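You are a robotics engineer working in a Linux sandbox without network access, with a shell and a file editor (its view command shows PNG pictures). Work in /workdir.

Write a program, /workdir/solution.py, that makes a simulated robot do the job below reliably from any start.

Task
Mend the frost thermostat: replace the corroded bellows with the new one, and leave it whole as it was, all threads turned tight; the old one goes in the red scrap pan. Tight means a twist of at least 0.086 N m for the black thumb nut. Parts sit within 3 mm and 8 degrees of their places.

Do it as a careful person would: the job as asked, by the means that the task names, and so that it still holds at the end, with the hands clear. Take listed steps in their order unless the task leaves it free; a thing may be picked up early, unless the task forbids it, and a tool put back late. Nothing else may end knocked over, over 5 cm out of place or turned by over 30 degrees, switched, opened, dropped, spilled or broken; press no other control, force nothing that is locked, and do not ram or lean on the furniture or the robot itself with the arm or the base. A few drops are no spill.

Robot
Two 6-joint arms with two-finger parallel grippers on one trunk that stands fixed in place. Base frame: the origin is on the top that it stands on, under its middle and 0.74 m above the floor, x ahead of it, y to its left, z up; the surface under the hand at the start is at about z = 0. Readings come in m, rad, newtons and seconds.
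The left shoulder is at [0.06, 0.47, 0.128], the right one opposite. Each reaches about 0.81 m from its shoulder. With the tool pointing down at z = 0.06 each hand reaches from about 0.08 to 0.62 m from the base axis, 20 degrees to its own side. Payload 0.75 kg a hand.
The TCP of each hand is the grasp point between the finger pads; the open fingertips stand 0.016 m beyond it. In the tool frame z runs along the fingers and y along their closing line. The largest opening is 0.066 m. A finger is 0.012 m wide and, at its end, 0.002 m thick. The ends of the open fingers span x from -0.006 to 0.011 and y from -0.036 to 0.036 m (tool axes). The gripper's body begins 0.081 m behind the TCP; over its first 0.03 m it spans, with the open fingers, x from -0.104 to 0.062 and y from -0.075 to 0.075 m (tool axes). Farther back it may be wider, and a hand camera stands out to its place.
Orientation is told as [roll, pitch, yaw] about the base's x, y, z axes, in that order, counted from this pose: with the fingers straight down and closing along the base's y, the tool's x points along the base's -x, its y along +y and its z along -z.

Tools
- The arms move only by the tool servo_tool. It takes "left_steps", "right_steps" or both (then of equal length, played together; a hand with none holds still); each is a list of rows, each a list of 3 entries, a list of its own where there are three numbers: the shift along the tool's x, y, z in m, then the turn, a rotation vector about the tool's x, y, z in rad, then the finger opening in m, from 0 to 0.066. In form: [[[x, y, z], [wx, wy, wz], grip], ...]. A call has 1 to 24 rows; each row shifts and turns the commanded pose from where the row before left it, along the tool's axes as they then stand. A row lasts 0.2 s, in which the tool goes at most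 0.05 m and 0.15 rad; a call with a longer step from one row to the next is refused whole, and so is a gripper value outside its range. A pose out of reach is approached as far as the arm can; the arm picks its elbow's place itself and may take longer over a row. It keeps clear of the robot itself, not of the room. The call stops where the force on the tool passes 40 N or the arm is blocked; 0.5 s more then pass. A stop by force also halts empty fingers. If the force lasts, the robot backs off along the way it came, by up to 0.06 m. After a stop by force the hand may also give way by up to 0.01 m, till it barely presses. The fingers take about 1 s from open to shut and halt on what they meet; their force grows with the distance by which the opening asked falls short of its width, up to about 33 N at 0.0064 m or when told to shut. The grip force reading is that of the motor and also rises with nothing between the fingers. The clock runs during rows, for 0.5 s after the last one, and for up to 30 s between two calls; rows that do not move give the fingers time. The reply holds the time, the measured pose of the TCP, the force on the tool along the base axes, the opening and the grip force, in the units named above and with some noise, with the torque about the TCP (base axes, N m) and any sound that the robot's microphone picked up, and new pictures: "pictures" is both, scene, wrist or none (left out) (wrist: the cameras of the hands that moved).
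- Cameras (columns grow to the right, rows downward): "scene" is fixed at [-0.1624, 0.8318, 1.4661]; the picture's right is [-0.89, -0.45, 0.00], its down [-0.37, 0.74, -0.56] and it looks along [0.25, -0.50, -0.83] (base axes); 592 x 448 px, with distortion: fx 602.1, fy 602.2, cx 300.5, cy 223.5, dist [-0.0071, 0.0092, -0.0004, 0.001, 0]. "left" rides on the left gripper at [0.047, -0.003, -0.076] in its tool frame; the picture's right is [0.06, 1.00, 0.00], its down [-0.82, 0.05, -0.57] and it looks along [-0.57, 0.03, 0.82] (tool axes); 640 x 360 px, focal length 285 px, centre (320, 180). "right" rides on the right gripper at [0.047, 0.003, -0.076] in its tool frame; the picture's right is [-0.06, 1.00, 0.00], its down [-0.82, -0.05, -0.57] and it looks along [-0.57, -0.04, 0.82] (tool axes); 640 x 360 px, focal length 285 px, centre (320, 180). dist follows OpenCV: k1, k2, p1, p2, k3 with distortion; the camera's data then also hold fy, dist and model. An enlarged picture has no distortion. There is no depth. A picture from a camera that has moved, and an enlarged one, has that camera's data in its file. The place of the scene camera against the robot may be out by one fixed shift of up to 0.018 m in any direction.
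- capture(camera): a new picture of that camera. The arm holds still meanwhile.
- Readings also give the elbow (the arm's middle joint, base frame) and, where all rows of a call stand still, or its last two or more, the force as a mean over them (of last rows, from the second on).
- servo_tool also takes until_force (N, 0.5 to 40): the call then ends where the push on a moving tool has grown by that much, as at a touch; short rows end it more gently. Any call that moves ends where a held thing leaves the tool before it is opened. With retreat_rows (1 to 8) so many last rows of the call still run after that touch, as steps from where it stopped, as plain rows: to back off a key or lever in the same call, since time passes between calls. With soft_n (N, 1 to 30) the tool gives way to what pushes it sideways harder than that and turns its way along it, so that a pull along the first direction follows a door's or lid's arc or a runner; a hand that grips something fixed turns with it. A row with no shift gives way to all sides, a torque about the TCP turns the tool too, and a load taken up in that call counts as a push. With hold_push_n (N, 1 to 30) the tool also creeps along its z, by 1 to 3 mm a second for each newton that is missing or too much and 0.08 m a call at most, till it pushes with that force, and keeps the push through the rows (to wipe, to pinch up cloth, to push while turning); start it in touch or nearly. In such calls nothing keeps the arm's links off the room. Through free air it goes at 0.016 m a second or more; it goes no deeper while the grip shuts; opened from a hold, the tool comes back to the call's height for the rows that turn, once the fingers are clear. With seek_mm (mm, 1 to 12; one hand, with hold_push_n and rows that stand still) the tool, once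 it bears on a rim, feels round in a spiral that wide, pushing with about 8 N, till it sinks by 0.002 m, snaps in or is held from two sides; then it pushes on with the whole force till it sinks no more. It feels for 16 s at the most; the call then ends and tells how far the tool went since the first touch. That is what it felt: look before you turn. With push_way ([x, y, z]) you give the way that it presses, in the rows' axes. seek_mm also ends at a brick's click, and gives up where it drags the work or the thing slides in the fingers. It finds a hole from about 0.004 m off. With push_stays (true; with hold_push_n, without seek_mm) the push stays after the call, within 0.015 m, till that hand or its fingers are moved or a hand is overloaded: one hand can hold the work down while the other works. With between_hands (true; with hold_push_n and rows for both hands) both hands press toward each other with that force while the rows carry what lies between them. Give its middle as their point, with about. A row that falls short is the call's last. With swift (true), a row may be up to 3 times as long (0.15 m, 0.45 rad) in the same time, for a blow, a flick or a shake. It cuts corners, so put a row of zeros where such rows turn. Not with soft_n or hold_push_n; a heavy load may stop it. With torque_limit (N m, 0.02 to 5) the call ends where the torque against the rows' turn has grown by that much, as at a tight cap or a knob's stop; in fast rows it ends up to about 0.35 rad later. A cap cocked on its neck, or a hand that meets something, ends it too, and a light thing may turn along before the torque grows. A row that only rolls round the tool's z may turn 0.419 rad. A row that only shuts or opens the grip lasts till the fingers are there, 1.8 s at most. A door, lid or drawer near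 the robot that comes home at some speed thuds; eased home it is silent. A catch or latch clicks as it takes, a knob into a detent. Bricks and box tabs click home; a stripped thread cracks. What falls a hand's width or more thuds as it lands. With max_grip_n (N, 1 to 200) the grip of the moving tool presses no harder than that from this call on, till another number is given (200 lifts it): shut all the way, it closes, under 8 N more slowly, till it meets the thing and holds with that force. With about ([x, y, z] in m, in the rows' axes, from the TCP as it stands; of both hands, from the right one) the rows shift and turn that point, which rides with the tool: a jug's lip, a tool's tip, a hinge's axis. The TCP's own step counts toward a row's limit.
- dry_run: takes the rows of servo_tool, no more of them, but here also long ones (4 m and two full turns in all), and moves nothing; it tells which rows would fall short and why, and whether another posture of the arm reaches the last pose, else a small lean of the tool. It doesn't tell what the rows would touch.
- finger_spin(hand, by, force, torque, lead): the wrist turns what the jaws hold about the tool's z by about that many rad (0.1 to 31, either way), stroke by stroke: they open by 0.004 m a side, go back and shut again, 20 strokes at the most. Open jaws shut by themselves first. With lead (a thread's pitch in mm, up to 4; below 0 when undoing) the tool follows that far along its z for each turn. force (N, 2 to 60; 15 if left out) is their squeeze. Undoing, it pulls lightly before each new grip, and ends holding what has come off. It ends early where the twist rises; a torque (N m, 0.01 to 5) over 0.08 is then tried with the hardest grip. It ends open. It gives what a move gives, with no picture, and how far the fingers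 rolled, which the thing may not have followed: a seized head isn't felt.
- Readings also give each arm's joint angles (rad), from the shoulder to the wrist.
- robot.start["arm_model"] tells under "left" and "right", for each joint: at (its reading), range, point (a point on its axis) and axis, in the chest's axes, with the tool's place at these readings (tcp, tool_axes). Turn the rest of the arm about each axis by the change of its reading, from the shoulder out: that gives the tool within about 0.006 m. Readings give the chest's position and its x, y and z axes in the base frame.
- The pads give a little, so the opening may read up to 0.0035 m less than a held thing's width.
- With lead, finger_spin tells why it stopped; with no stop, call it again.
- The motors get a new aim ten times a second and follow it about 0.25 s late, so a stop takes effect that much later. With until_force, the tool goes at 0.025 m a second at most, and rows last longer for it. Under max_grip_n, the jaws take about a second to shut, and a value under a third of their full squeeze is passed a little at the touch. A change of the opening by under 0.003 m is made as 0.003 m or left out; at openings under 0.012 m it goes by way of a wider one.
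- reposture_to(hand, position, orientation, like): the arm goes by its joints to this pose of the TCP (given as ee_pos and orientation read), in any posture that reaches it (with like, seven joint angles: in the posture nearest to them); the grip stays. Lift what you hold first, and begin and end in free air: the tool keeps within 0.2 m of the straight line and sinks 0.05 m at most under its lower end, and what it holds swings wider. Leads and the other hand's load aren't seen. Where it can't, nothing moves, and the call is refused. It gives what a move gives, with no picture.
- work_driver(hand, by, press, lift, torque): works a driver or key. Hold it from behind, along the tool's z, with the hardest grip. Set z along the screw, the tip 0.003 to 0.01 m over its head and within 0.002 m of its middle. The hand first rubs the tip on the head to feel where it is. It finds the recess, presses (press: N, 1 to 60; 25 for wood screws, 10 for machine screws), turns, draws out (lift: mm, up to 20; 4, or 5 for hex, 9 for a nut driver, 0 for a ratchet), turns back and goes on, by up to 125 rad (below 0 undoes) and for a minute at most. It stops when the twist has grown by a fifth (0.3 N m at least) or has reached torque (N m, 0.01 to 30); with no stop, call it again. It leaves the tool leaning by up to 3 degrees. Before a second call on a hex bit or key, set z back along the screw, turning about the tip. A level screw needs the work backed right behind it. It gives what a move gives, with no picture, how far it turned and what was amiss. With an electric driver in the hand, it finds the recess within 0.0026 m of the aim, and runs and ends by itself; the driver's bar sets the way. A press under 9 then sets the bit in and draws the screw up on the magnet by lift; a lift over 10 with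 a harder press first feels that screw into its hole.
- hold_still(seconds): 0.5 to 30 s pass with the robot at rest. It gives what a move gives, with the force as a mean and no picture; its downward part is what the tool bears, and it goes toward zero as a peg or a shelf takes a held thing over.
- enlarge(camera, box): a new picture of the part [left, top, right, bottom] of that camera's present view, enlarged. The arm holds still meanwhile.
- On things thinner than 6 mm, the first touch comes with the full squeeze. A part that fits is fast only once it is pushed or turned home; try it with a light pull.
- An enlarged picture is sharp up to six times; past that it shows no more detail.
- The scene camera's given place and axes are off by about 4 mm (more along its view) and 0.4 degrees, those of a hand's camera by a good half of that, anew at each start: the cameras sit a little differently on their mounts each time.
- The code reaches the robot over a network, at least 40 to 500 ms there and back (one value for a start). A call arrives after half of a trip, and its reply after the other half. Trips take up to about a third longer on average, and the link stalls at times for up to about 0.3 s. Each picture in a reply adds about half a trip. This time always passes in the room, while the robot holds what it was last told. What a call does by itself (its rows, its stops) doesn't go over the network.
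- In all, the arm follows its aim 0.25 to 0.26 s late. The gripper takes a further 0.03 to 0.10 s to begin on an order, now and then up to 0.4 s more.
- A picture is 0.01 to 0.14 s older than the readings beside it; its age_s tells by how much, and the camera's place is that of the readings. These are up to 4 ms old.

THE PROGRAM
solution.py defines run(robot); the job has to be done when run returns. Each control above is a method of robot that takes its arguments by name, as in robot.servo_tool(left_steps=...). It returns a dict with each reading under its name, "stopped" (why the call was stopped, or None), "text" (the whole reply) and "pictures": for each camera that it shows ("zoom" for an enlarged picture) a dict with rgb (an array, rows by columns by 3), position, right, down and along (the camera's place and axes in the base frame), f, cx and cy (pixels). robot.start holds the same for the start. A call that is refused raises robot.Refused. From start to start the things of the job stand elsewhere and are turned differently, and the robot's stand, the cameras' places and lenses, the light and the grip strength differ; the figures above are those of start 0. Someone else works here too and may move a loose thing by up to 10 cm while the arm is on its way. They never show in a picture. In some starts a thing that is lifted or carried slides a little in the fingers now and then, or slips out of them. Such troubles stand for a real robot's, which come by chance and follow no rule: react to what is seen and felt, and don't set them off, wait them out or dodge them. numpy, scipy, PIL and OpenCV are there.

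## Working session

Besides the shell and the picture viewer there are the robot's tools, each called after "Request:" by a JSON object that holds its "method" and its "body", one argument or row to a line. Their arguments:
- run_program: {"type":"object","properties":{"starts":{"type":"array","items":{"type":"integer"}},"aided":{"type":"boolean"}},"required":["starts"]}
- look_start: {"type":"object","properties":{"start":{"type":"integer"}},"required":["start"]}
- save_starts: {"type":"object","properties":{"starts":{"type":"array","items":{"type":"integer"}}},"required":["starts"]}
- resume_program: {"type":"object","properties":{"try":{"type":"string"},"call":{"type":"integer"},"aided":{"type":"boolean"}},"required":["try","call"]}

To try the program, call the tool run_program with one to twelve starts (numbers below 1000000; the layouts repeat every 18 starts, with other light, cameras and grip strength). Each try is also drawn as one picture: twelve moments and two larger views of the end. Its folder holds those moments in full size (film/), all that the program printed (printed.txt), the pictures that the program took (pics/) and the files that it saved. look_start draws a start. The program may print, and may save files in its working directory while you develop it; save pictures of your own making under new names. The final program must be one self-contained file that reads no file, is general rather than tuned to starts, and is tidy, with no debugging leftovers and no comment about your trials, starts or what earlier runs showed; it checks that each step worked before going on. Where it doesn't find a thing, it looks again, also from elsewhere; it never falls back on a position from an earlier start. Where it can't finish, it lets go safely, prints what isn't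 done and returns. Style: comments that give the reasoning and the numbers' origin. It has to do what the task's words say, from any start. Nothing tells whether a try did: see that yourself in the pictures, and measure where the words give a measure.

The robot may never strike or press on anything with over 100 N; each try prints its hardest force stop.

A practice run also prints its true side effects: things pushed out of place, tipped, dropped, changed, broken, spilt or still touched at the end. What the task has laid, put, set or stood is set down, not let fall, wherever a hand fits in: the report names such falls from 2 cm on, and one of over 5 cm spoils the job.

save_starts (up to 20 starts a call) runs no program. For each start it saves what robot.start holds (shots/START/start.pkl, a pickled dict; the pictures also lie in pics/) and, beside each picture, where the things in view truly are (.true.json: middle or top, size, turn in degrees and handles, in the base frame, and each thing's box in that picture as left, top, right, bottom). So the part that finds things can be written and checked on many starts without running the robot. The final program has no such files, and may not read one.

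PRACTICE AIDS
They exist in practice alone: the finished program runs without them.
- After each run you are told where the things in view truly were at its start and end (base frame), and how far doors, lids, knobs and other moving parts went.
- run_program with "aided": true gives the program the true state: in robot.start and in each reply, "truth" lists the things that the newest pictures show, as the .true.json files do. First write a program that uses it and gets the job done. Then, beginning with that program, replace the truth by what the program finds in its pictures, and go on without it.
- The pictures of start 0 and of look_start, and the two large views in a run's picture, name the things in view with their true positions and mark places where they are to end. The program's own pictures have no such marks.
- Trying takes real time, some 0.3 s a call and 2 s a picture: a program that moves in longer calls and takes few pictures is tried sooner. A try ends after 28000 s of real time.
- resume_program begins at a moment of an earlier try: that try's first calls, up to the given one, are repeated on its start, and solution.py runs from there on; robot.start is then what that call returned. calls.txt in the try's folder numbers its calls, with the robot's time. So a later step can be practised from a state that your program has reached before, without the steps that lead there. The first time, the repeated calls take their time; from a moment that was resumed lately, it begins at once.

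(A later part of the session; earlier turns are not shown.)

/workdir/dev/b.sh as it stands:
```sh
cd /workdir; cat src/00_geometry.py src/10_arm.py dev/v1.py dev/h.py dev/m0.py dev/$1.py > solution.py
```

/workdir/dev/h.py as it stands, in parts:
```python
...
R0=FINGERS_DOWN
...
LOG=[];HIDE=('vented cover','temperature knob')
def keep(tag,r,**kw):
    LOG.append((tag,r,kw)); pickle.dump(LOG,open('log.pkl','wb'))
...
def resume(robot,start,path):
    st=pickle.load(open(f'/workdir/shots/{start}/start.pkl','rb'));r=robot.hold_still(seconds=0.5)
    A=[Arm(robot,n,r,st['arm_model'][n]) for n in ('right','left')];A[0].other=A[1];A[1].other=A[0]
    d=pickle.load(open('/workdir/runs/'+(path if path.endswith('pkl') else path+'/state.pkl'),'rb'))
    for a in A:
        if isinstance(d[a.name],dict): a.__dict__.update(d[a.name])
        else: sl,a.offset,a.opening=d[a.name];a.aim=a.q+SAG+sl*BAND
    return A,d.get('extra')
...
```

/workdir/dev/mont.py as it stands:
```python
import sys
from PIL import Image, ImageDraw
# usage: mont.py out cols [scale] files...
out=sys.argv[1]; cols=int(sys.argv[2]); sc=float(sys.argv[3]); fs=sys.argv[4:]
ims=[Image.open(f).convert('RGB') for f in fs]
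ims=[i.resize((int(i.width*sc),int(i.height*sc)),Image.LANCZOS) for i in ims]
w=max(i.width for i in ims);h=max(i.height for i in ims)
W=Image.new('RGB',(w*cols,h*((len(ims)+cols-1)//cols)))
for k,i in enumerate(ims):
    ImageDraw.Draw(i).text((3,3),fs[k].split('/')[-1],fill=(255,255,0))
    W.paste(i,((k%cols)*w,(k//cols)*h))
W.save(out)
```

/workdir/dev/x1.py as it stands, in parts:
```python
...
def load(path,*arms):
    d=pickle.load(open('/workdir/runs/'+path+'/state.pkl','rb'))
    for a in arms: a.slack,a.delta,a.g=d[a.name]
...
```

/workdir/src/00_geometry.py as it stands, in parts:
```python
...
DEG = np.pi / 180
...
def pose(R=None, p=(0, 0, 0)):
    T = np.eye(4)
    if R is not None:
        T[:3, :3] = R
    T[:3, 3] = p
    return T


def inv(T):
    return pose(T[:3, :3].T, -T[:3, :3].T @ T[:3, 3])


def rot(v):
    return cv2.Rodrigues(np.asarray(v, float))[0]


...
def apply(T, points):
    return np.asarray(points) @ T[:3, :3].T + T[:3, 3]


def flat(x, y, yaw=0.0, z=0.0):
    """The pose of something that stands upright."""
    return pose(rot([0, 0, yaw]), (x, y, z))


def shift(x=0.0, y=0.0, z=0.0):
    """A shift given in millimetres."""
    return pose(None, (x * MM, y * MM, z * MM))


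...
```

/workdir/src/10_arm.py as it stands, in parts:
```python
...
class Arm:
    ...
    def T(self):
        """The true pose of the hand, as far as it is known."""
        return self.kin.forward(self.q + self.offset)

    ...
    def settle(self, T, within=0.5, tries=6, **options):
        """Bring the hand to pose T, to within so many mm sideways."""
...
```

View /tmp/m.png

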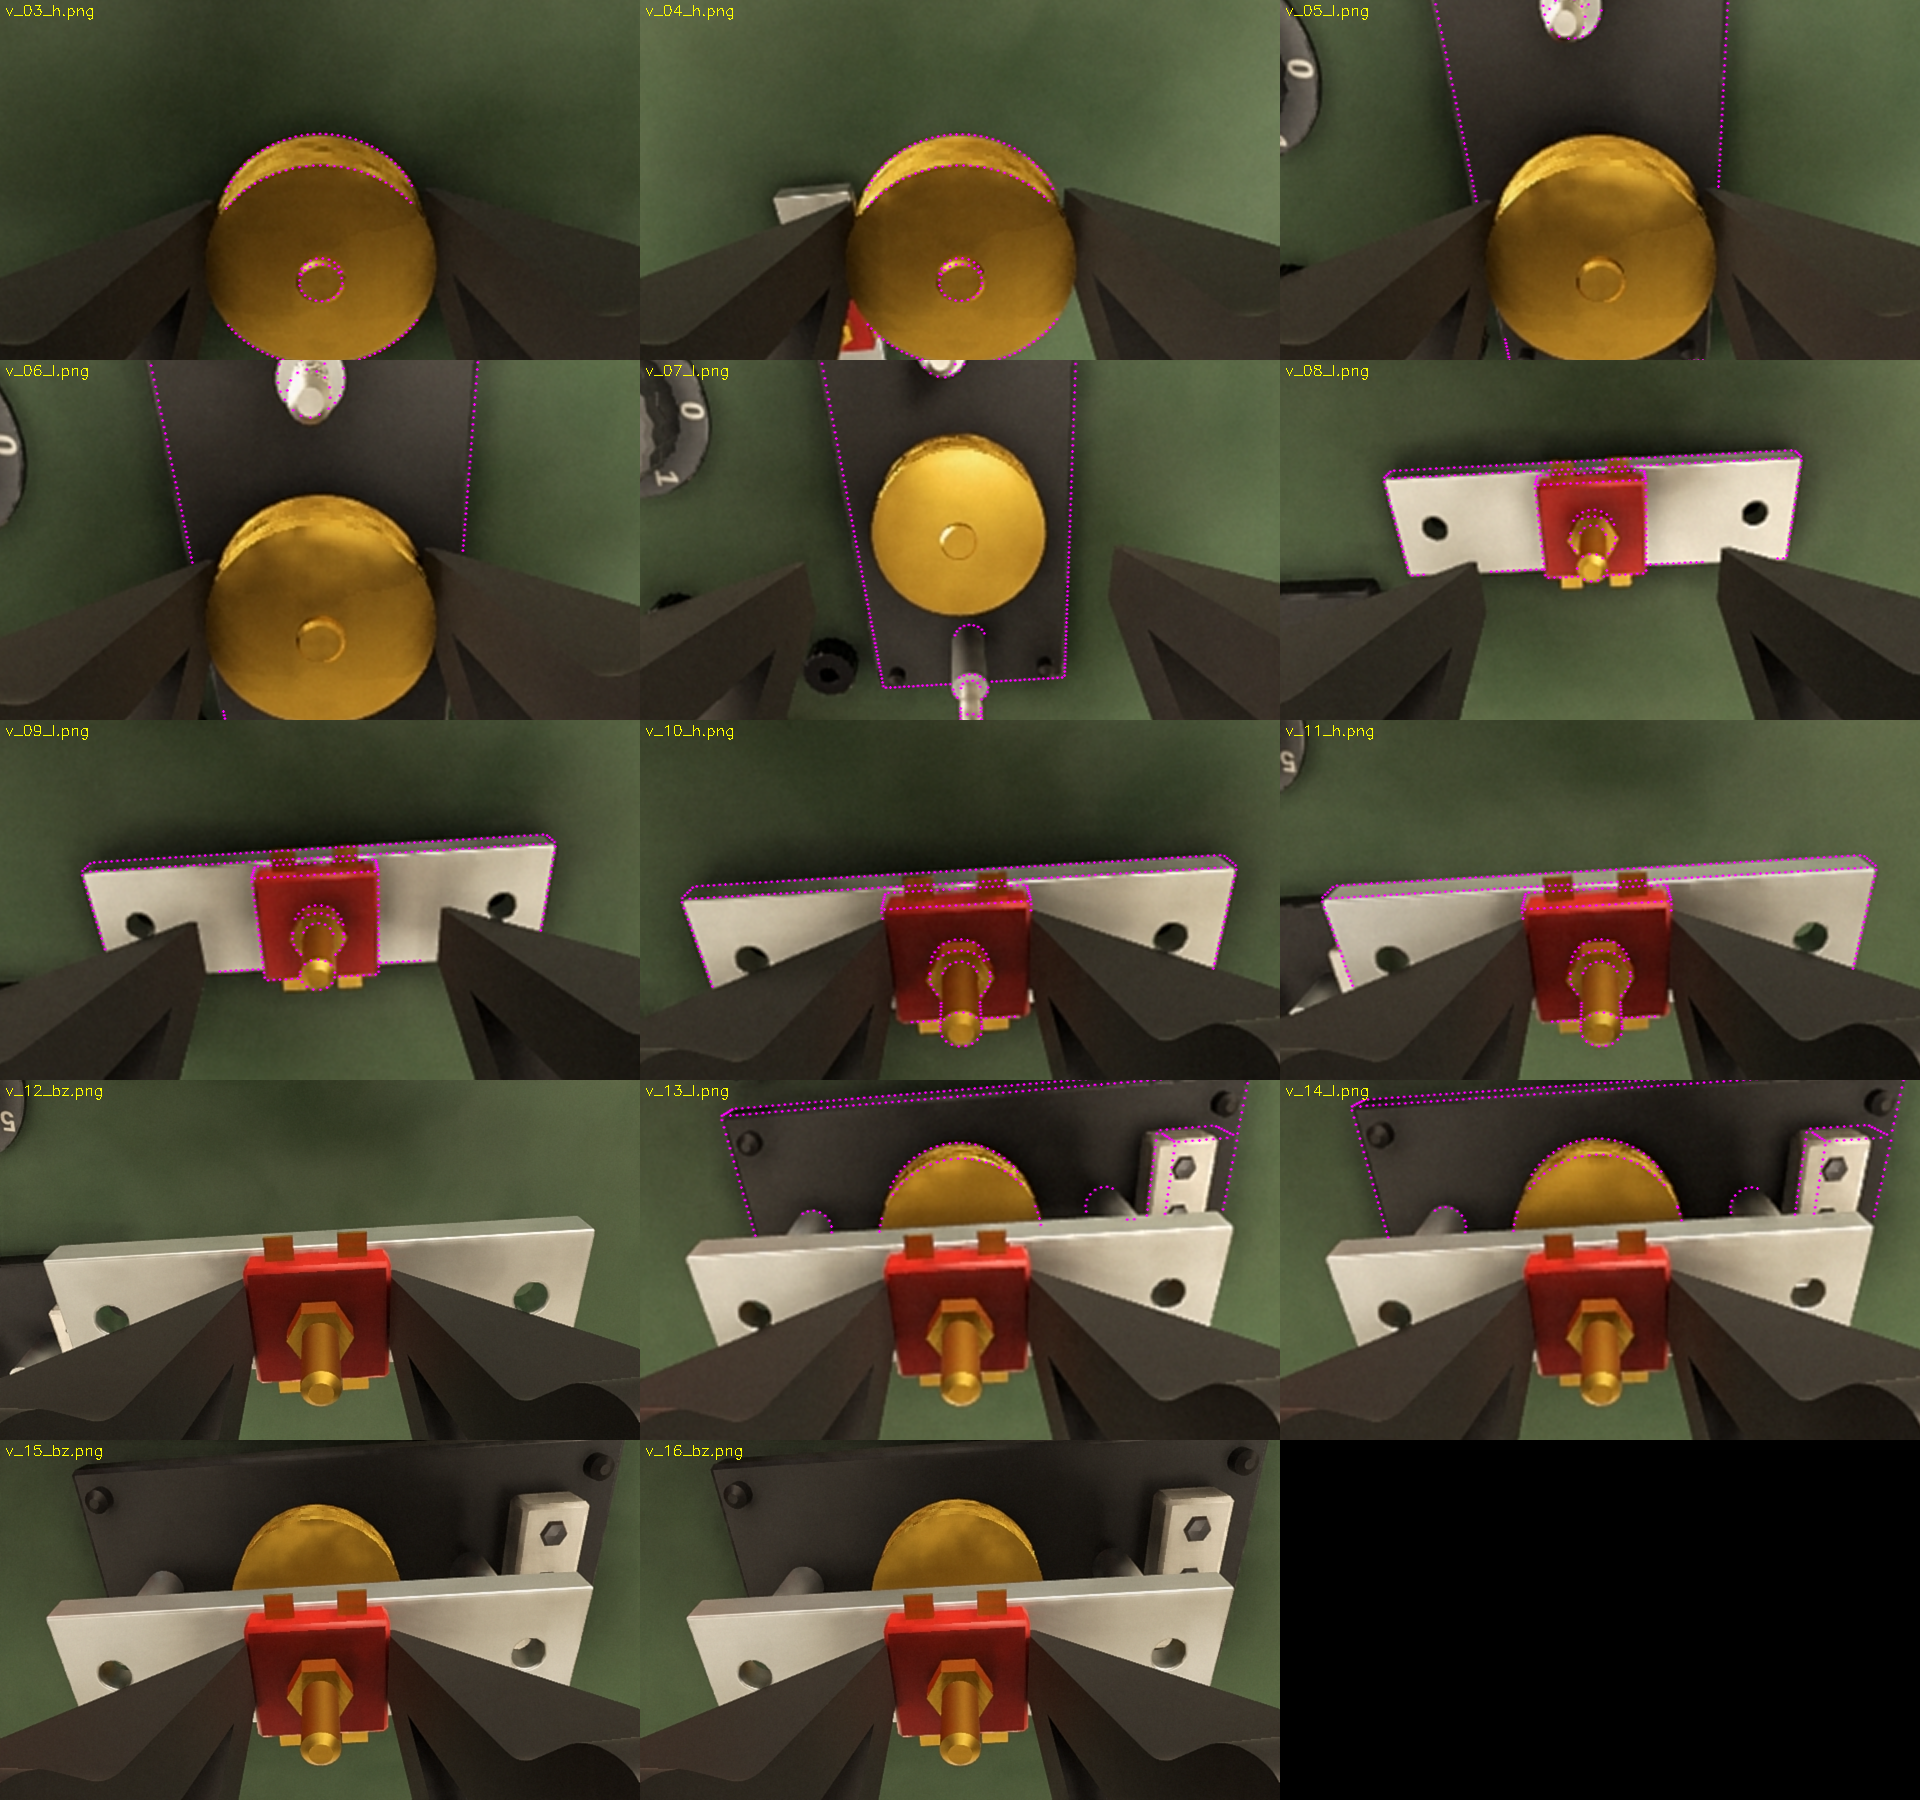

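```bash
cd /workdir
python3 - <<'EOF'
import pickle,glob
for r in ['008','009','010','011','012','013','014','015','022','024','025','026','027','028']:
    try: L=pickle.load(open(f'runs/{r}_start13/log.pkl','rb'))
    except Exception as e: print(r,e);continue
    print(r,[(i+1,t,list(x.get('pictures',{}))[:1][0][0] if x.get('pictures') else '-', 'TP' in k) for i,(t,x,k) in enumerate(L)][:60])
EOF
```

```text
008 [(1, 'side', 'z', False), (2, 'side', 'l', False), (3, 'side30', 'l', False), (4, 'front', 'l', False), (5, 'front66', 'l', False), (6, 'f', 'r', False), (7, 'fz', 'z', False), (8, 'f', 'r', False), (9, 'fz', 'z', False), (10, 'f', 'r', False), (11, 'fz', 'z', False), (12, 'f', 'r', False), (13, 'fz', 'z', False), (14, 'f', 'r', False), (15, 'fz', 'z', False)]
009 [(1, 'ha', 'l', True), (2, 'hb', 'l', True), (3, 'hc', 'l', True), (4, 'a', 'r', True), (5, 'b', 'r', True), (6, 'c', 'r', True), (7, 'up', 'r', False), (8, 'up', 'r', False), (9, 'up', 'r', False), (10, 'up', 'r', False), (11, 'up', 'r', False), (12, 'up', 'r', False)]
010 [(1, 'spindle', 'z', False), (2, 'under', 'l', False), (3, 'underz', 'z', False), (4, 'knob', 'r', False), (5, 'cov', 'r', True), (6, 'sp', 'z', False), (7, 'cov', 'r', True), (8, 'sp', 'z', False), (9, 'cov', 'r', True), (10, 'cov', 'r', True), (11, 'up', 'r', False), (12, 'up', 'r', False), (13, 'up', 'r', False)]
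011 [(1, 'cov', 'r', True), (2, 'cov', 'r', True), (3, 'up', 'r', False), (4, 'up', 'r', False), (5, 'up', 'r', False)]
012 [(1, 'cov', 'r', True), (2, 'h', 'l', True), (3, 'h', 'l', True), (4, 'h', 'l', True), (5, 'see', 'r', False), (6, 'g', 'z', False), (7, 'see', 'r', False), (8, 'up', 'r', False), (9, 'up', 'r', False), (10, 'up', 'r', False), (11, 'up', 'r', False), (12, 'g', 'l', False)]
013 [(1, 'up', 'r', False), (2, 'g', 'l', False)]
014 [(1, 'c', 'r', False), (2, 'c', 'r', False), (3, 'inside', 'l', False), (4, 'in', 'r', False), (5, 'inz', 'z', False), (6, 'in', 'r', False), (7, 'inz', 'z', False), (8, 'in', 'r', False), (9, 'inz', 'z', False), (10, 'in', 'r', False), (11, 'inz', 'z', False), (12, 'in', 'r', False), (13, 'inz', 'z', False), (14, 'in', 'r', False), (15, 'inz', 'z', False)]
015 [(1, 'n', 'r', True), (2, 'n', 'r', True), (3, 'n', 'r', True), (4, 'g', 'z', False), (5, 'r', 'r', False), (6, 'r', 'r', False), (7, 'r', 'r', False), (8, 'r', 'r', False), (9, 'r', 'r', False), (10, 'r', 'r', False), (11, 'r', 'r', False)]
022 [(1, 'n', 'r', True), (2, 'n', 'r', True), (3, 'n', 'r', True), (4, 'g', 'z', False), (5, 'g', 'z', False), (6, 'r', 'r', False), (7, 'r', 'r', False), (8, 'r', 'r', False), (9, 'r', 'r', False), (10, 'r', 'r', False), (11, 'r', 'r', False), (12, 'r', 'r', False), (13, 'r', 'r', False)]
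024 [(1, 'l', 'r', True), (2, 'r', 'r', False), (3, 'l', 'r', True), (4, 'r', 'r', False), (5, 'l', 'r', True), (6, 'r', 'r', False), (7, 'l', 'r', True), (8, 'r', 'r', False), (9, 'l', 'r', True), (10, 'r', 'r', False), (11, 'l', 'r', True), (12, 'r', 'r', False), (13, 'l', 'r', True), (14, 'r', 'r', False), (15, 'l', 'r', True), (16, 'r', 'r', False), (17, 'l', 'r', True), (18, 'r', 'r', False), (19, 'l', 'r', True), (20, 'r', 'r', False), (21, 'l', 'r', True), (22, 'r', 'r', False), (23, 'l', 'r', True), (24, 'r', 'r', False), (25, 'lift', 'r', False), (26, 'off', 'r', False), (27, 'offz', 'z', False), (28, 'l', 'r', True), (29, 'l', 'r', True), (30, 'l', 'r', True), (31, 'r', 'r', False), (32, 'l', 'r', True), (33, 'r', 'r', False), (34, 'l', 'r', True), (35, 'r', 'r', False), (36, 'l', 'r', True), (37, 'r', 'r', False), (38, 'l', 'r', True), (39, 'r', 'r', False), (40, 'l', 'r', True), (41, 'r', 'r', False), (42, 'l', 'r', True), (43, 'r', 'r', False), (44, 'l', 'r', True), (45, 'r', 'r', False), (46, 'l', 'r', True), (47, 'r', 'r', False), (48, 'l', 'r', True), (49, 'r', 'r', False), (50, 'l', 'r', True), (51, 'r', 'r', False), (52, 'l', 'r', True), (53, 'r', 'r', False), (54, 'l', 'r', True), (55, 'r', 'r', False), (56, 'l', 'r', True), (57, 'r', 'r', False), (58, 'lift', 'r', False), (59, 'off', 'r', False), (60, 'offz', 'z', False)]
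025 [(1, 'l', 'r', True), (2, 'l', 'r', True), (3, 'r', 'r', False), (4, 'l', 'r', True), (5, 'r', 'r', False), (6, 'l', 'r', True), (7, 'r', 'r', False), (8, 'l', 'r', True), (9, 'r', 'r', False), (10, 'l', 'r', True), (11, 'r', 'r', False), (12, 'l', 'r', True), (13, 'r', 'r', False), (14, 'l', 'r', True), (15, 'r', 'r', False), (16, 'l', 'r', True), (17, 'r', 'r', False), (18, 'l', 'r', True), (19, 'r', 'r', False), (20, 'l', 'r', True), (21, 'r', 'r', False), (22, 'l', 'r', True), (23, 'r', 'r', False), (24, 'l', 'r', True), (25, 'r', 'r', False), (26, 'lift', 'r', False), (27, 'l', 'r', True), (28, 'r', 'r', False), (29, 'lift', 'r', False), (30, 'off', 'r', False), (31, 'offz', 'z', False), (32, 'l', 'r', True), (33, 'bz', 'z', False), (34, 'l', 'r', True), (35, 'b', 'r', False), (36, 'b', 'r', False), (37, 'b', 'r', False), (38, 'b', 'r', False), (39, 'b', 'r', False)]
026 [(1, 'held', 'r', False), (2, 'parked', 'r', False), (3, 'parkedz', 'z', False), (4, 'l', 'r', True), (5, 'oz', 'z', False), (6, 'l', 'r', True), (7, 'oz', 'z', False), (8, 'l', 'r', True), (9, 'b', 'r', False), (10, 'b', 'r', False), (11, 'b', 'r', False), (12, 'b', 'r', False), (13, 'b', 'r', False)]
027 [(1, 'pan', 'r', False), (2, 'l', 'r', True), (3, 'sz', 'z', False), (4, 'l', 'r', True), (5, 'sz', 'z', False), (6, 'l', 'r', True), (7, 'sz', 'z', False), (8, 'l', 'r', True), (9, 'sz', 'z', False), (10, 'n', 'l', False), (11, 'l', 'l', True), (12, 'nz', 'z', False), (13, 'l', 'l', True), (14, 'nz', 'z', False), (15, 'nh', 'l', False), (16, 'put', 'l', False), (17, 'nz', 'z', False)]
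028 [(1, 'l', 'r', True), (2, 'l', 'r', True), (3, 'h', 'r', True), (4, 'h', 'r', True), (5, 'l', 'r', True), (6, 'l', 'r', True), (7, 'l', 'r', True), (8, 'l', 'r', True), (9, 'l', 'r', True), (10, 'h', 'r', True), (11, 'h', 'r', True), (12, 'bz', 'z', False), (13, 'l', 'r', True), (14, 'l', 'r', True), (15, 'bz', 'z', False), (16, 'bz', 'z', False)]
```

```bash
cd /workdir; cat > dev/e20.py <<'EOF'
def shot(a,tag,P,half):
    pc=apply(inv(a.T@a.cam),P[:3,3]);uv=pc[:2]/pc[2]*285.3+[320,180];h=half*285.3/pc[2];w=h*16/9
    w=min(w,319);h=w*9/16;c=np.clip(uv,[w,h],[640-w,360-h])
    r=a.robot.enlarge(camera=a.name,box=[int(c[0]-w),int(c[1]-h),int(c[0]+w),int(c[1]+h)]);keep(tag,r,q=a.q,delta=a.offset.copy(),w=a.w,name=a.name,T=a.T,P=P)
    cv2.imwrite(f'v_{len(LOG):02d}_{tag}.png',r['pictures']['zoom']['rgb'][...,::-1])
def view(a,P,az,tilt,D,ray=13):
    R=rot([0,0,az*DEG])@rot([0,-tilt*DEG,0])@R0
    d=R@np.array([-np.sin(ray*DEG),0,np.cos(ray*DEG)]);C=P[:3,3]-d*D
    a.settle(pose(R,C-R@a.cam[:3,3]),2,2)
def run(robot):
    A,_=resume(robot,13,'027_start13/state_handed.pkl');a,b=A
    for tag,P,half,D in (('plate',flat(.272,-.145,0,.02),.05,.16),('nut',flat(.209,-.212,0,.005),.014,.13),('bridge',flat(.185,-.051,0,.012),.036,.145),('knob',flat(.191,-.157,0,.01),.028,.14),('new',flat(.202,.032,0,.01),.025,.135),('cover',flat(.103,-.145,0,.03),.06,.17)):
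        for az,tilt in ((-75,0),(-30,0),(20,0),(20,30),(65,0),(105,0),(105,30),(150,0)):
            if tag=='new' and az not in (20,105): continue
            view(a,P,az,tilt,D+(.02 if tilt else 0));shot(a,tag,P,half)
        a.settle(shift(0,0,60)@a.T,3,1)
EOF
sh dev/b.sh e20
```

```text
(no output)
```

Request:
{"method": "resume_program", "body": {
  "try": "027_start13",
  "call": 598,
  "aided": true
}}

```text
start 13: the program crashed; ended at 1102 s after 92 calls; force stops 0; side effects: fr leaflet is still touched; picture: runs/029_start13/film.png
truly, at the start (base frame, m): thermostat wall plate middle [0.26, -0.099, 0.025], turned -76.0 degrees; new bellows middle [0.159, 0.18, 0.015], turned -76.0 degrees; vented cover middle [0.26, -0.099, 0.034], turned -76.0 degrees; temperature knob middle [0.262, -0.107, 0.067], turned -76.0 degrees; red scrap pan top [0.24, -0.32, 0.004], turned -90.0 degrees; scrap pan middle [0.24, -0.32, 0.015], turned -90.0 degrees; leaflet middle [0.477, -0.041, 0.133], turned -85.0 degrees
truly, at the end (base frame, m): thermostat wall plate middle [0.272, -0.145, 0.025], turned -67.0 degrees; new bellows middle [0.201, 0.031, 0.011], turned -80.0 degrees; switch bridge middle [0.185, -0.051, 0.018], turned -66.0 degrees; black thumb nut middle [0.255, -0.212, 0.005], turned 76.0 degrees; black thumb nut middle [0.209, -0.212, 0.005], turned -58.0 degrees; vented cover middle [0.103, -0.145, 0.024], turned -75.0 degrees; temperature knob middle [0.191, -0.157, 0.01], turned -76.0 degrees; corroded bellows middle [0.239, -0.319, 0.015], turned -70.0 degrees; red scrap pan top [0.24, -0.32, 0.004], turned -90.0 degrees; leaflet middle [0.563, -0.01, 0.133], turned -80.0 degrees; spares tray middle [0.159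, 0.18, 0.012], turned -76.0 degrees; scrap pan middle [0.24, -0.32, 0.015], turned -90.0 degrees
Traceback (most recent call last):
  File "solution.py", line 481, in run
    view(a,P,az,tilt,D+(.02 if tilt else 0));shot(a,tag,P,half)
                                             ~~~~^^^^^^^^^^^^^^
  File "solution.py", line 470, in shot
    r=a.robot.enlarge(camera=a.name,box=[int(c[0]-w),int(c[1]-h),int(c[0]+w),int(c[1]+h)]);keep(tag,r,q=a.q,delta=a.offset.copy(),w=a.w,name=a.name,T=a.T,P=P)
Refused: 1032 is not a number from 0 to 640
```

```bash
cd /workdir; python3 dev/mont.py /tmp/m.png 4 0.75 runs/029_start13/v_*.png; ls runs/029_start13 | wc -l
```

```text
29
```

View /tmp/m.png

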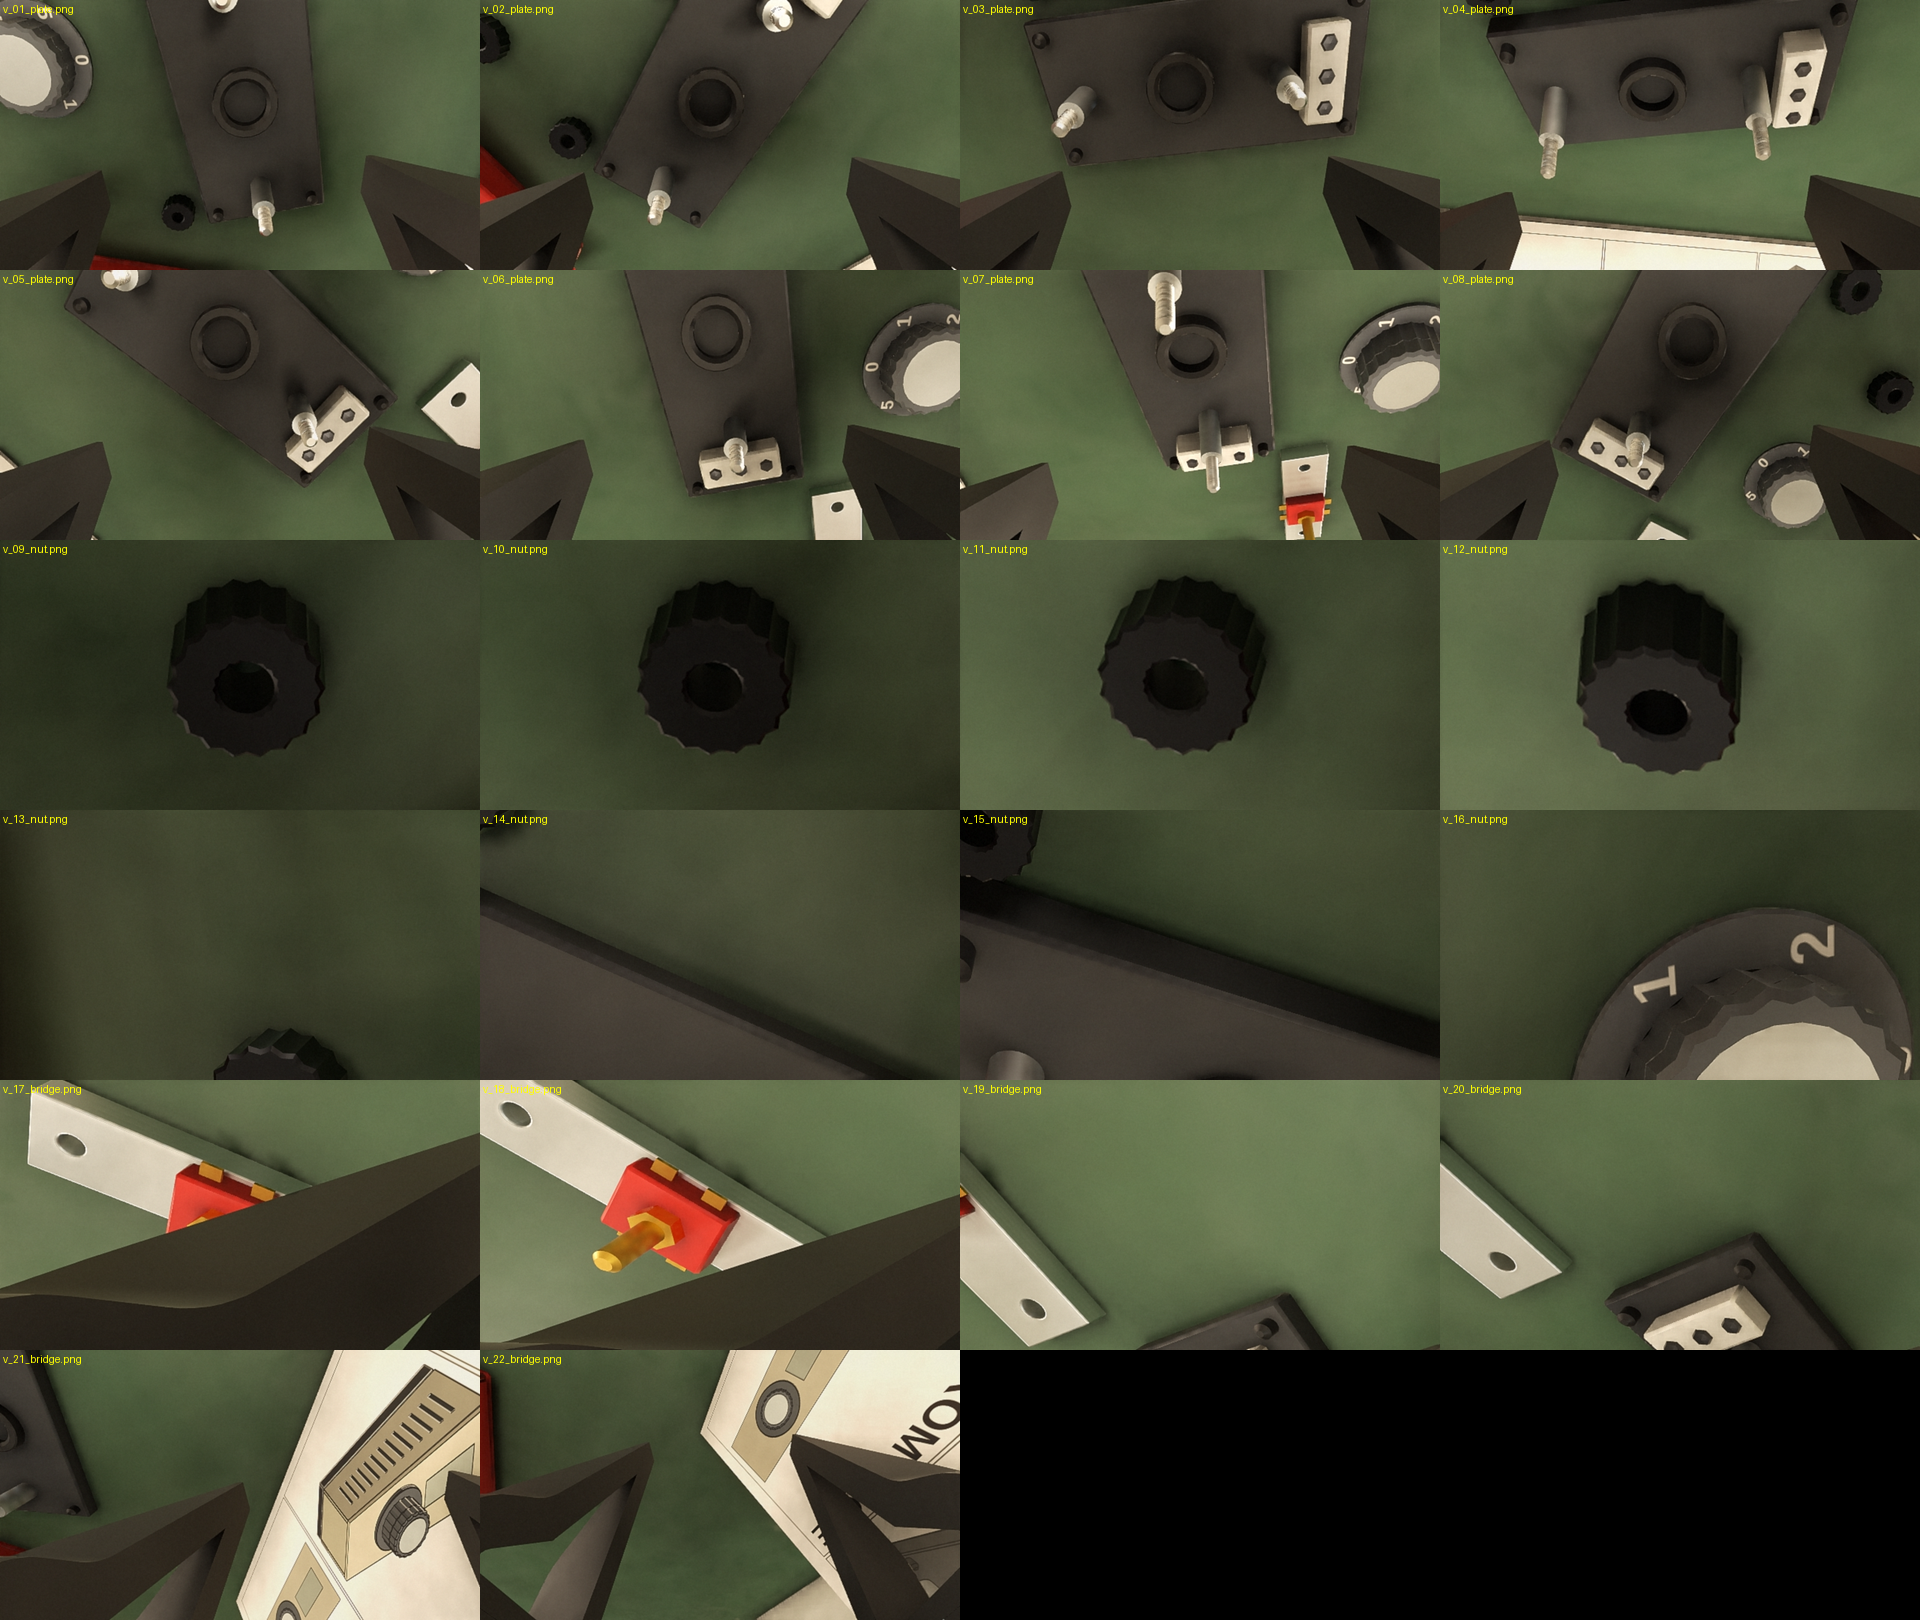

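```bash
cd /workdir; python3 - <<'EOF'
import pickle,numpy as np
np.set_printoptions(precision=2,suppress=True,linewidth=200)
L=pickle.load(open('runs/029_start13/log.pkl','rb'))
for i,(t,r,k) in enumerate(L): print(i+1,t,np.degrees(k['q']),k['T'][:3,3]*1000)
EOF
sed -n '600,700p' runs/029_start13/calls.txt | grep -v enlarge | head -70 | cut -c1-150 | awk '{printf "%s | ", $0} END {print ""}'
```

```text
1 plate [ 56.54   9.31 104.15  -2.82  68.41 133.5 ] [ 271.83 -156.57   99.4 ]
2 plate [ 55.7   10.31 102.52  -2.55  68.47  87.56] [ 280.47 -152.45  100.56]
3 plate [ 56.13  11.96 100.39  -2.67  69.1   37.88] [ 283.28 -143.88   99.64]
4 plate [ 74.56  -5.36 126.25 -36.71  48.54  77.44] [ 233.11 -165.24  107.77]
5 plate [57.15 12.53 99.48 -2.5  69.35 -6.3 ] [ 279.01 -136.46  100.12]
6 plate [ 58.48  12.36 100.13  -2.79  68.77 -44.78] [ 271.21 -133.15   98.16]
7 plate [ 37.19  -0.61 120.57  32.1   55.16 -85.01] [ 285.37 -186.8   108.8 ]
8 plate [ 58.76  12.1  100.75  -2.52  69.97 -89.61] [ 264.9  -137.96   97.05]
9 nut [  59.08    1.13  116.4    -3.32   64.16 -174.9 ] [ 232.75 -191.25   91.94]
10 nut [  55.41    1.    110.37   -3.46   68.78 -175.38] [ 260.88 -188.7   121.54]
11 nut [  50.88   -0.55  109.48   -2.14   71.68 -174.98] [ 275.71 -206.86  135.12]
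12 nut [  49.46   26.46   71.97   -2.22  114.17 -175.03] [ 306.87 -184.4   160.6 ]
13 nut [ 58.06   7.14 109.3   -3.42  64.37  51.35] [ 257.71 -163.6    88.92]
14 nut [ 60.01   8.02 107.18  -5.36  65.46  14.11] [ 256.44 -153.38   93.56]
15 nut [ 66.72 -12.47 136.99 -20.27  30.3   33.13] [ 220.39 -179.77   91.41]
16 nut [ 61.87   9.5  107.02  -5.19  65.41 -28.94] [ 245.56 -146.8    84.63]
17 bridge [ 53.02  27.97  71.5   -3.71  82.2  175.19] [358.51 -86.9  121.45]
18 bridge [ 53.69  31.25  66.91  -3.04  83.29 163.5 ] [361.22 -69.9  116.86]
19 bridge [ 53.02  38.53  54.88  -2.67  88.05 136.29] [382.81 -49.28 113.99]
20 bridge [ 58.88  43.09  40.63 -14.78 100.75 140.22] [374.59 -38.06 150.36]
21 bridge [ 48.85  42.66  48.2   -4.02  88.78 105.24] [429.74 -61.63 110.31]
22 bridge [37.24 28.61 71.24 -4.04 79.87 95.37] [ 459.44 -177.93  117.41]
600 880.5 s servo_tool | 601 882.2 s servo_tool | 603 885.6 s servo_tool | 605 889.0 s servo_tool | 607 892.1 s servo_tool | 608 893.8 s servo_tool | 610 897.4 s servo_tool | 611 899.1 s servo_tool | 613 902.2 s servo_tool | 615 905.8 s servo_tool | 616 907.5 s servo_tool | 618 911.0 s servo_tool | 619 912.7 s servo_tool | 621 915.5 s servo_tool | 622 919.0 s servo_tool | 623 923.3 s servo_tool | 625 927.2 s servo_tool | 626 932.7 s servo_tool | 627 935.0 s servo_tool | 629 940.8 s servo_tool | 630 942.1 s servo_tool | 631 947.6 s servo_tool | 632 952.7 s servo_tool | 634 958.4 s servo_tool | 635 963.7 s servo_tool | 636 969.3 s servo_tool | 637 974.4 s servo_tool | 639 980.1 s servo_tool | 640 985.4 s servo_tool | 641 987.3 s servo_tool | 642 992.4 s servo_tool | 644 998.2 s servo_tool | 645 999.0 s servo_tool | 646 1003.7 s servo_tool | 648 1008.9 s servo_tool | 649 1014.4 s servo_tool | 650 1015.5 s servo_tool | 652 1021.5 s servo_tool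 | 653 1023.4 s servo_tool | 654 1028.0 s servo_tool | 656 1032.2 s servo_tool | 657 1037.4 s servo_tool | 658 1038.7 s servo_tool | 659 1039.6 s servo_tool | 661 1040.8 s servo_tool | 662 1041.8 s servo_tool | 663 1042.7 s servo_tool | 664 1044.6 s servo_tool | 666 1046.2 s servo_tool | 667 1048.7 s servo_tool | 668 1050.6 s servo_tool | 669 1053.3 s servo_tool | 671 1055.6 s servo_tool | 672 1058.1 s servo_tool | 673 1060.0 s servo_tool | 674 1062.7 s servo_tool | 676 1065.1 s servo_tool | 677 1068.5 s servo_tool | 678 1071.2 s servo_tool | 679 1074.7 s servo_tool | 681 1077.9 s servo_tool | 682 1082.4 s servo_tool | 683 1086.3 s servo_tool | 684 1089.8 s servo_tool | 686 1092.8 s servo_tool | 687 1098.3 s servo_tool | 688 1100.6 s servo_tool | 689 1101.5 s servo_tool | 
```

View /workdir/runs/029_start13/film.png

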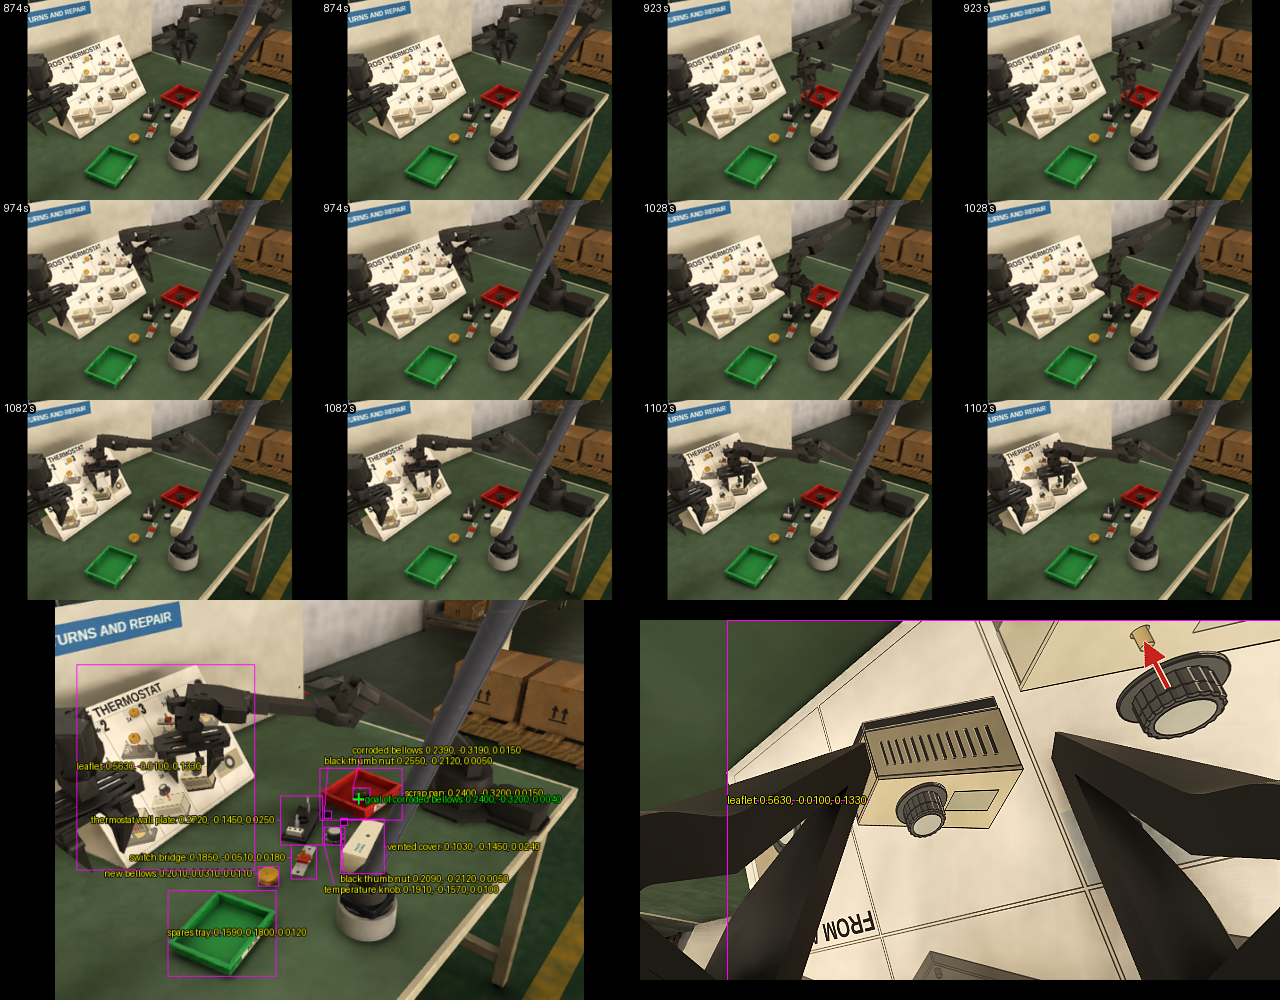

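```bash
cd /workdir; python3 dev/mont.py /tmp/m.png 5 0.62 $(for i in $(seq 0 17); do echo shots/$i/pics/000_scene.png; done) 2>&1 | tail -1; ls shots/0/pics
```

```text
000_left.json
000_left.png
000_left.true.json
000_right.json
000_right.png
000_right.true.json
000_scene.json
000_scene.png
000_scene.true.json
```

View /tmp/m.png

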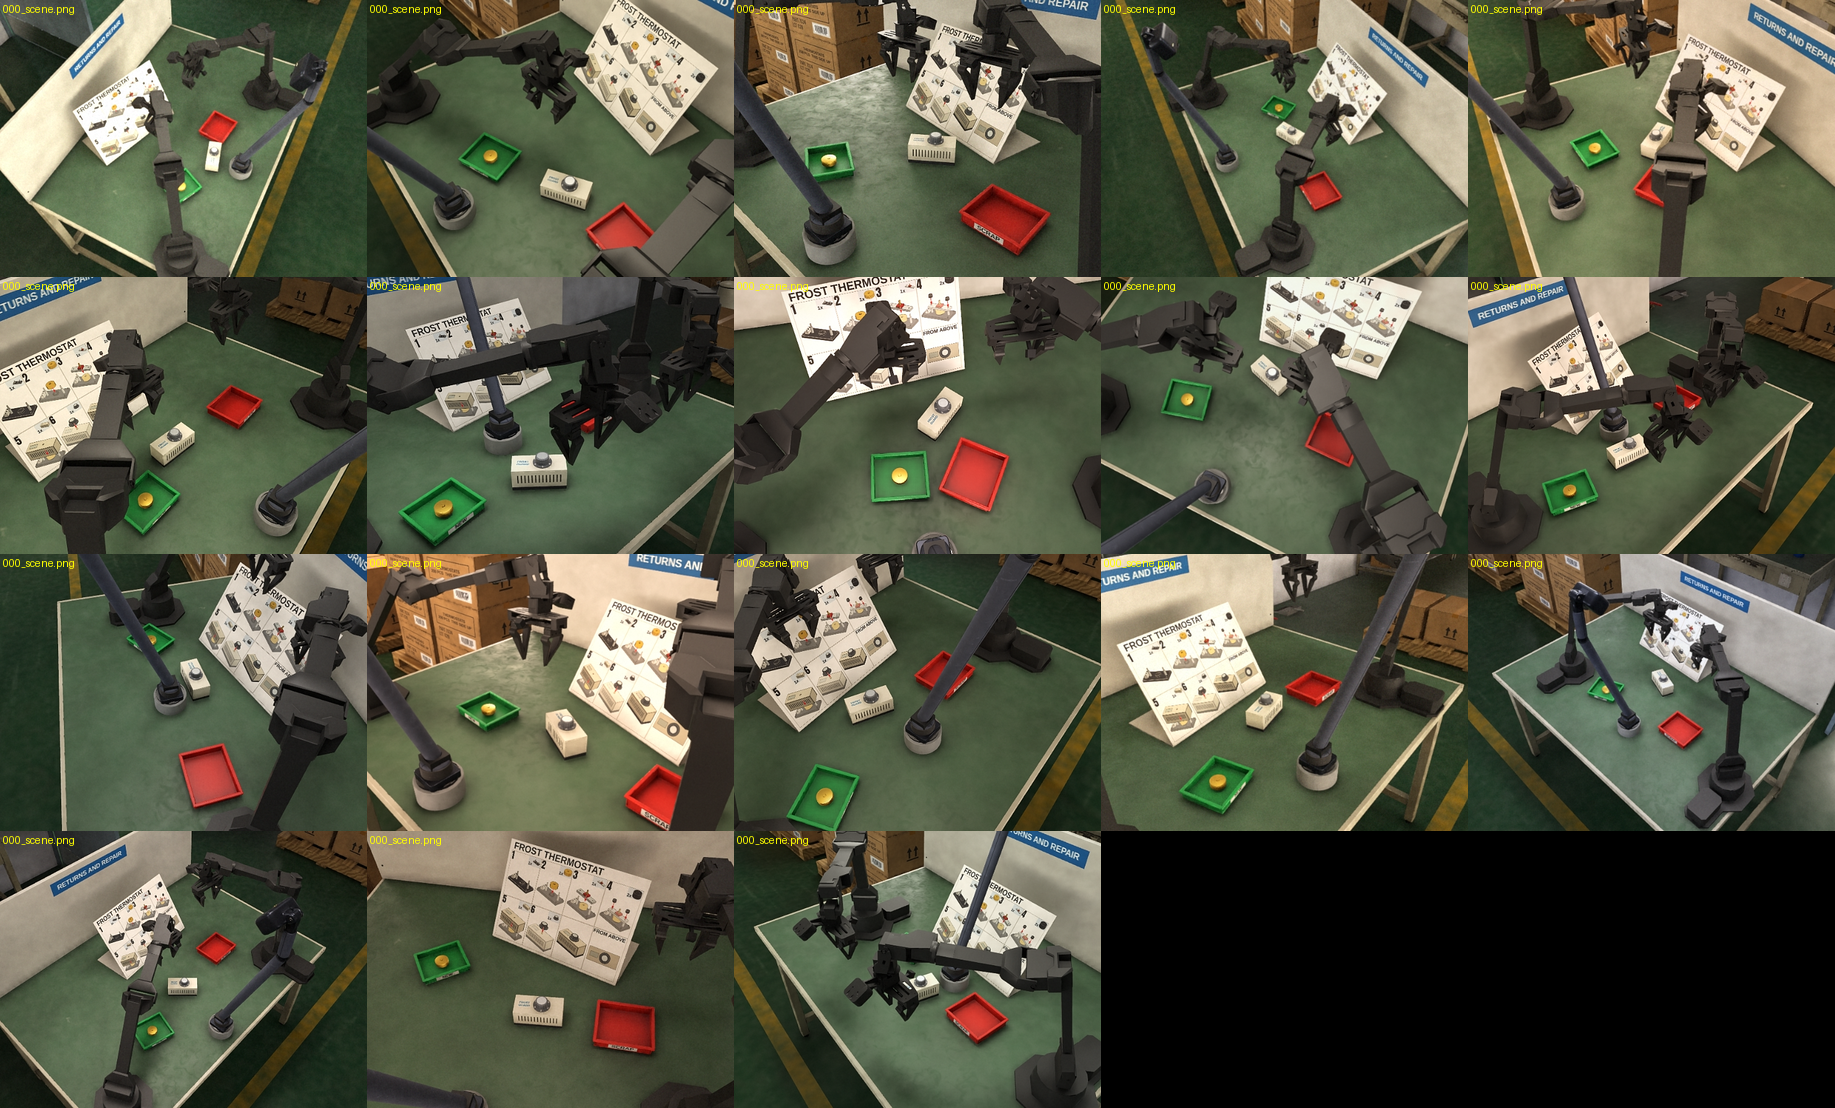

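Request:
{"method": "save_starts", "body": {
  "starts": [18,19,20,21,22,23,24,25,26,27,28,29,30,31,32,33,34,35]
}}

```text
shots/18: start.pkl, pics/000_scene.true.json, pics/000_right.true.json, pics/000_left.true.json
shots/19: start.pkl, pics/000_scene.true.json, pics/000_right.true.json, pics/000_left.true.json
shots/20: start.pkl, pics/000_scene.true.json, pics/000_right.true.json, pics/000_left.true.json
shots/21: start.pkl, pics/000_scene.true.json, pics/000_right.true.json, pics/000_left.true.json
shots/22: start.pkl, pics/000_scene.true.json, pics/000_right.true.json, pics/000_left.true.json
shots/23: start.pkl, pics/000_scene.true.json, pics/000_right.true.json, pics/000_left.true.json
shots/24: start.pkl, pics/000_scene.true.json, pics/000_right.true.json, pics/000_left.true.json
shots/25: start.pkl, pics/000_scene.true.json, pics/000_right.true.json, pics/000_left.true.json
shots/26: start.pkl, pics/000_scene.true.json, pics/000_right.true.json, pics/000_left.true.json
shots/27: start.pkl, pics/000_scene.true.json, pics/000_right.true.json, pics/000_left.true.json
start 28: the simulator could not run this start; take another
shots/29: start.pkl, pics/000_scene.true.json, pics/000_right.true.json, pics/000_left.true.json
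shots/30: start.pkl, pics/000_scene.true.json, pics/000_right.true.json, pics/000_left.true.json
shots/31: start.pkl, pics/000_scene.true.json, pics/000_right.true.json, pics/000_left.true.json
shots/32: start.pkl, pics/000_scene.true.json, pics/000_right.true.json, pics/000_left.true.json
shots/33: start.pkl, pics/000_scene.true.json, pics/000_right.true.json, pics/000_left.true.json
shots/34: start.pkl, pics/000_scene.true.json, pics/000_right.true.json, pics/000_left.true.json
shots/35: start.pkl, pics/000_scene.true.json, pics/000_right.true.json, pics/000_left.true.json
```

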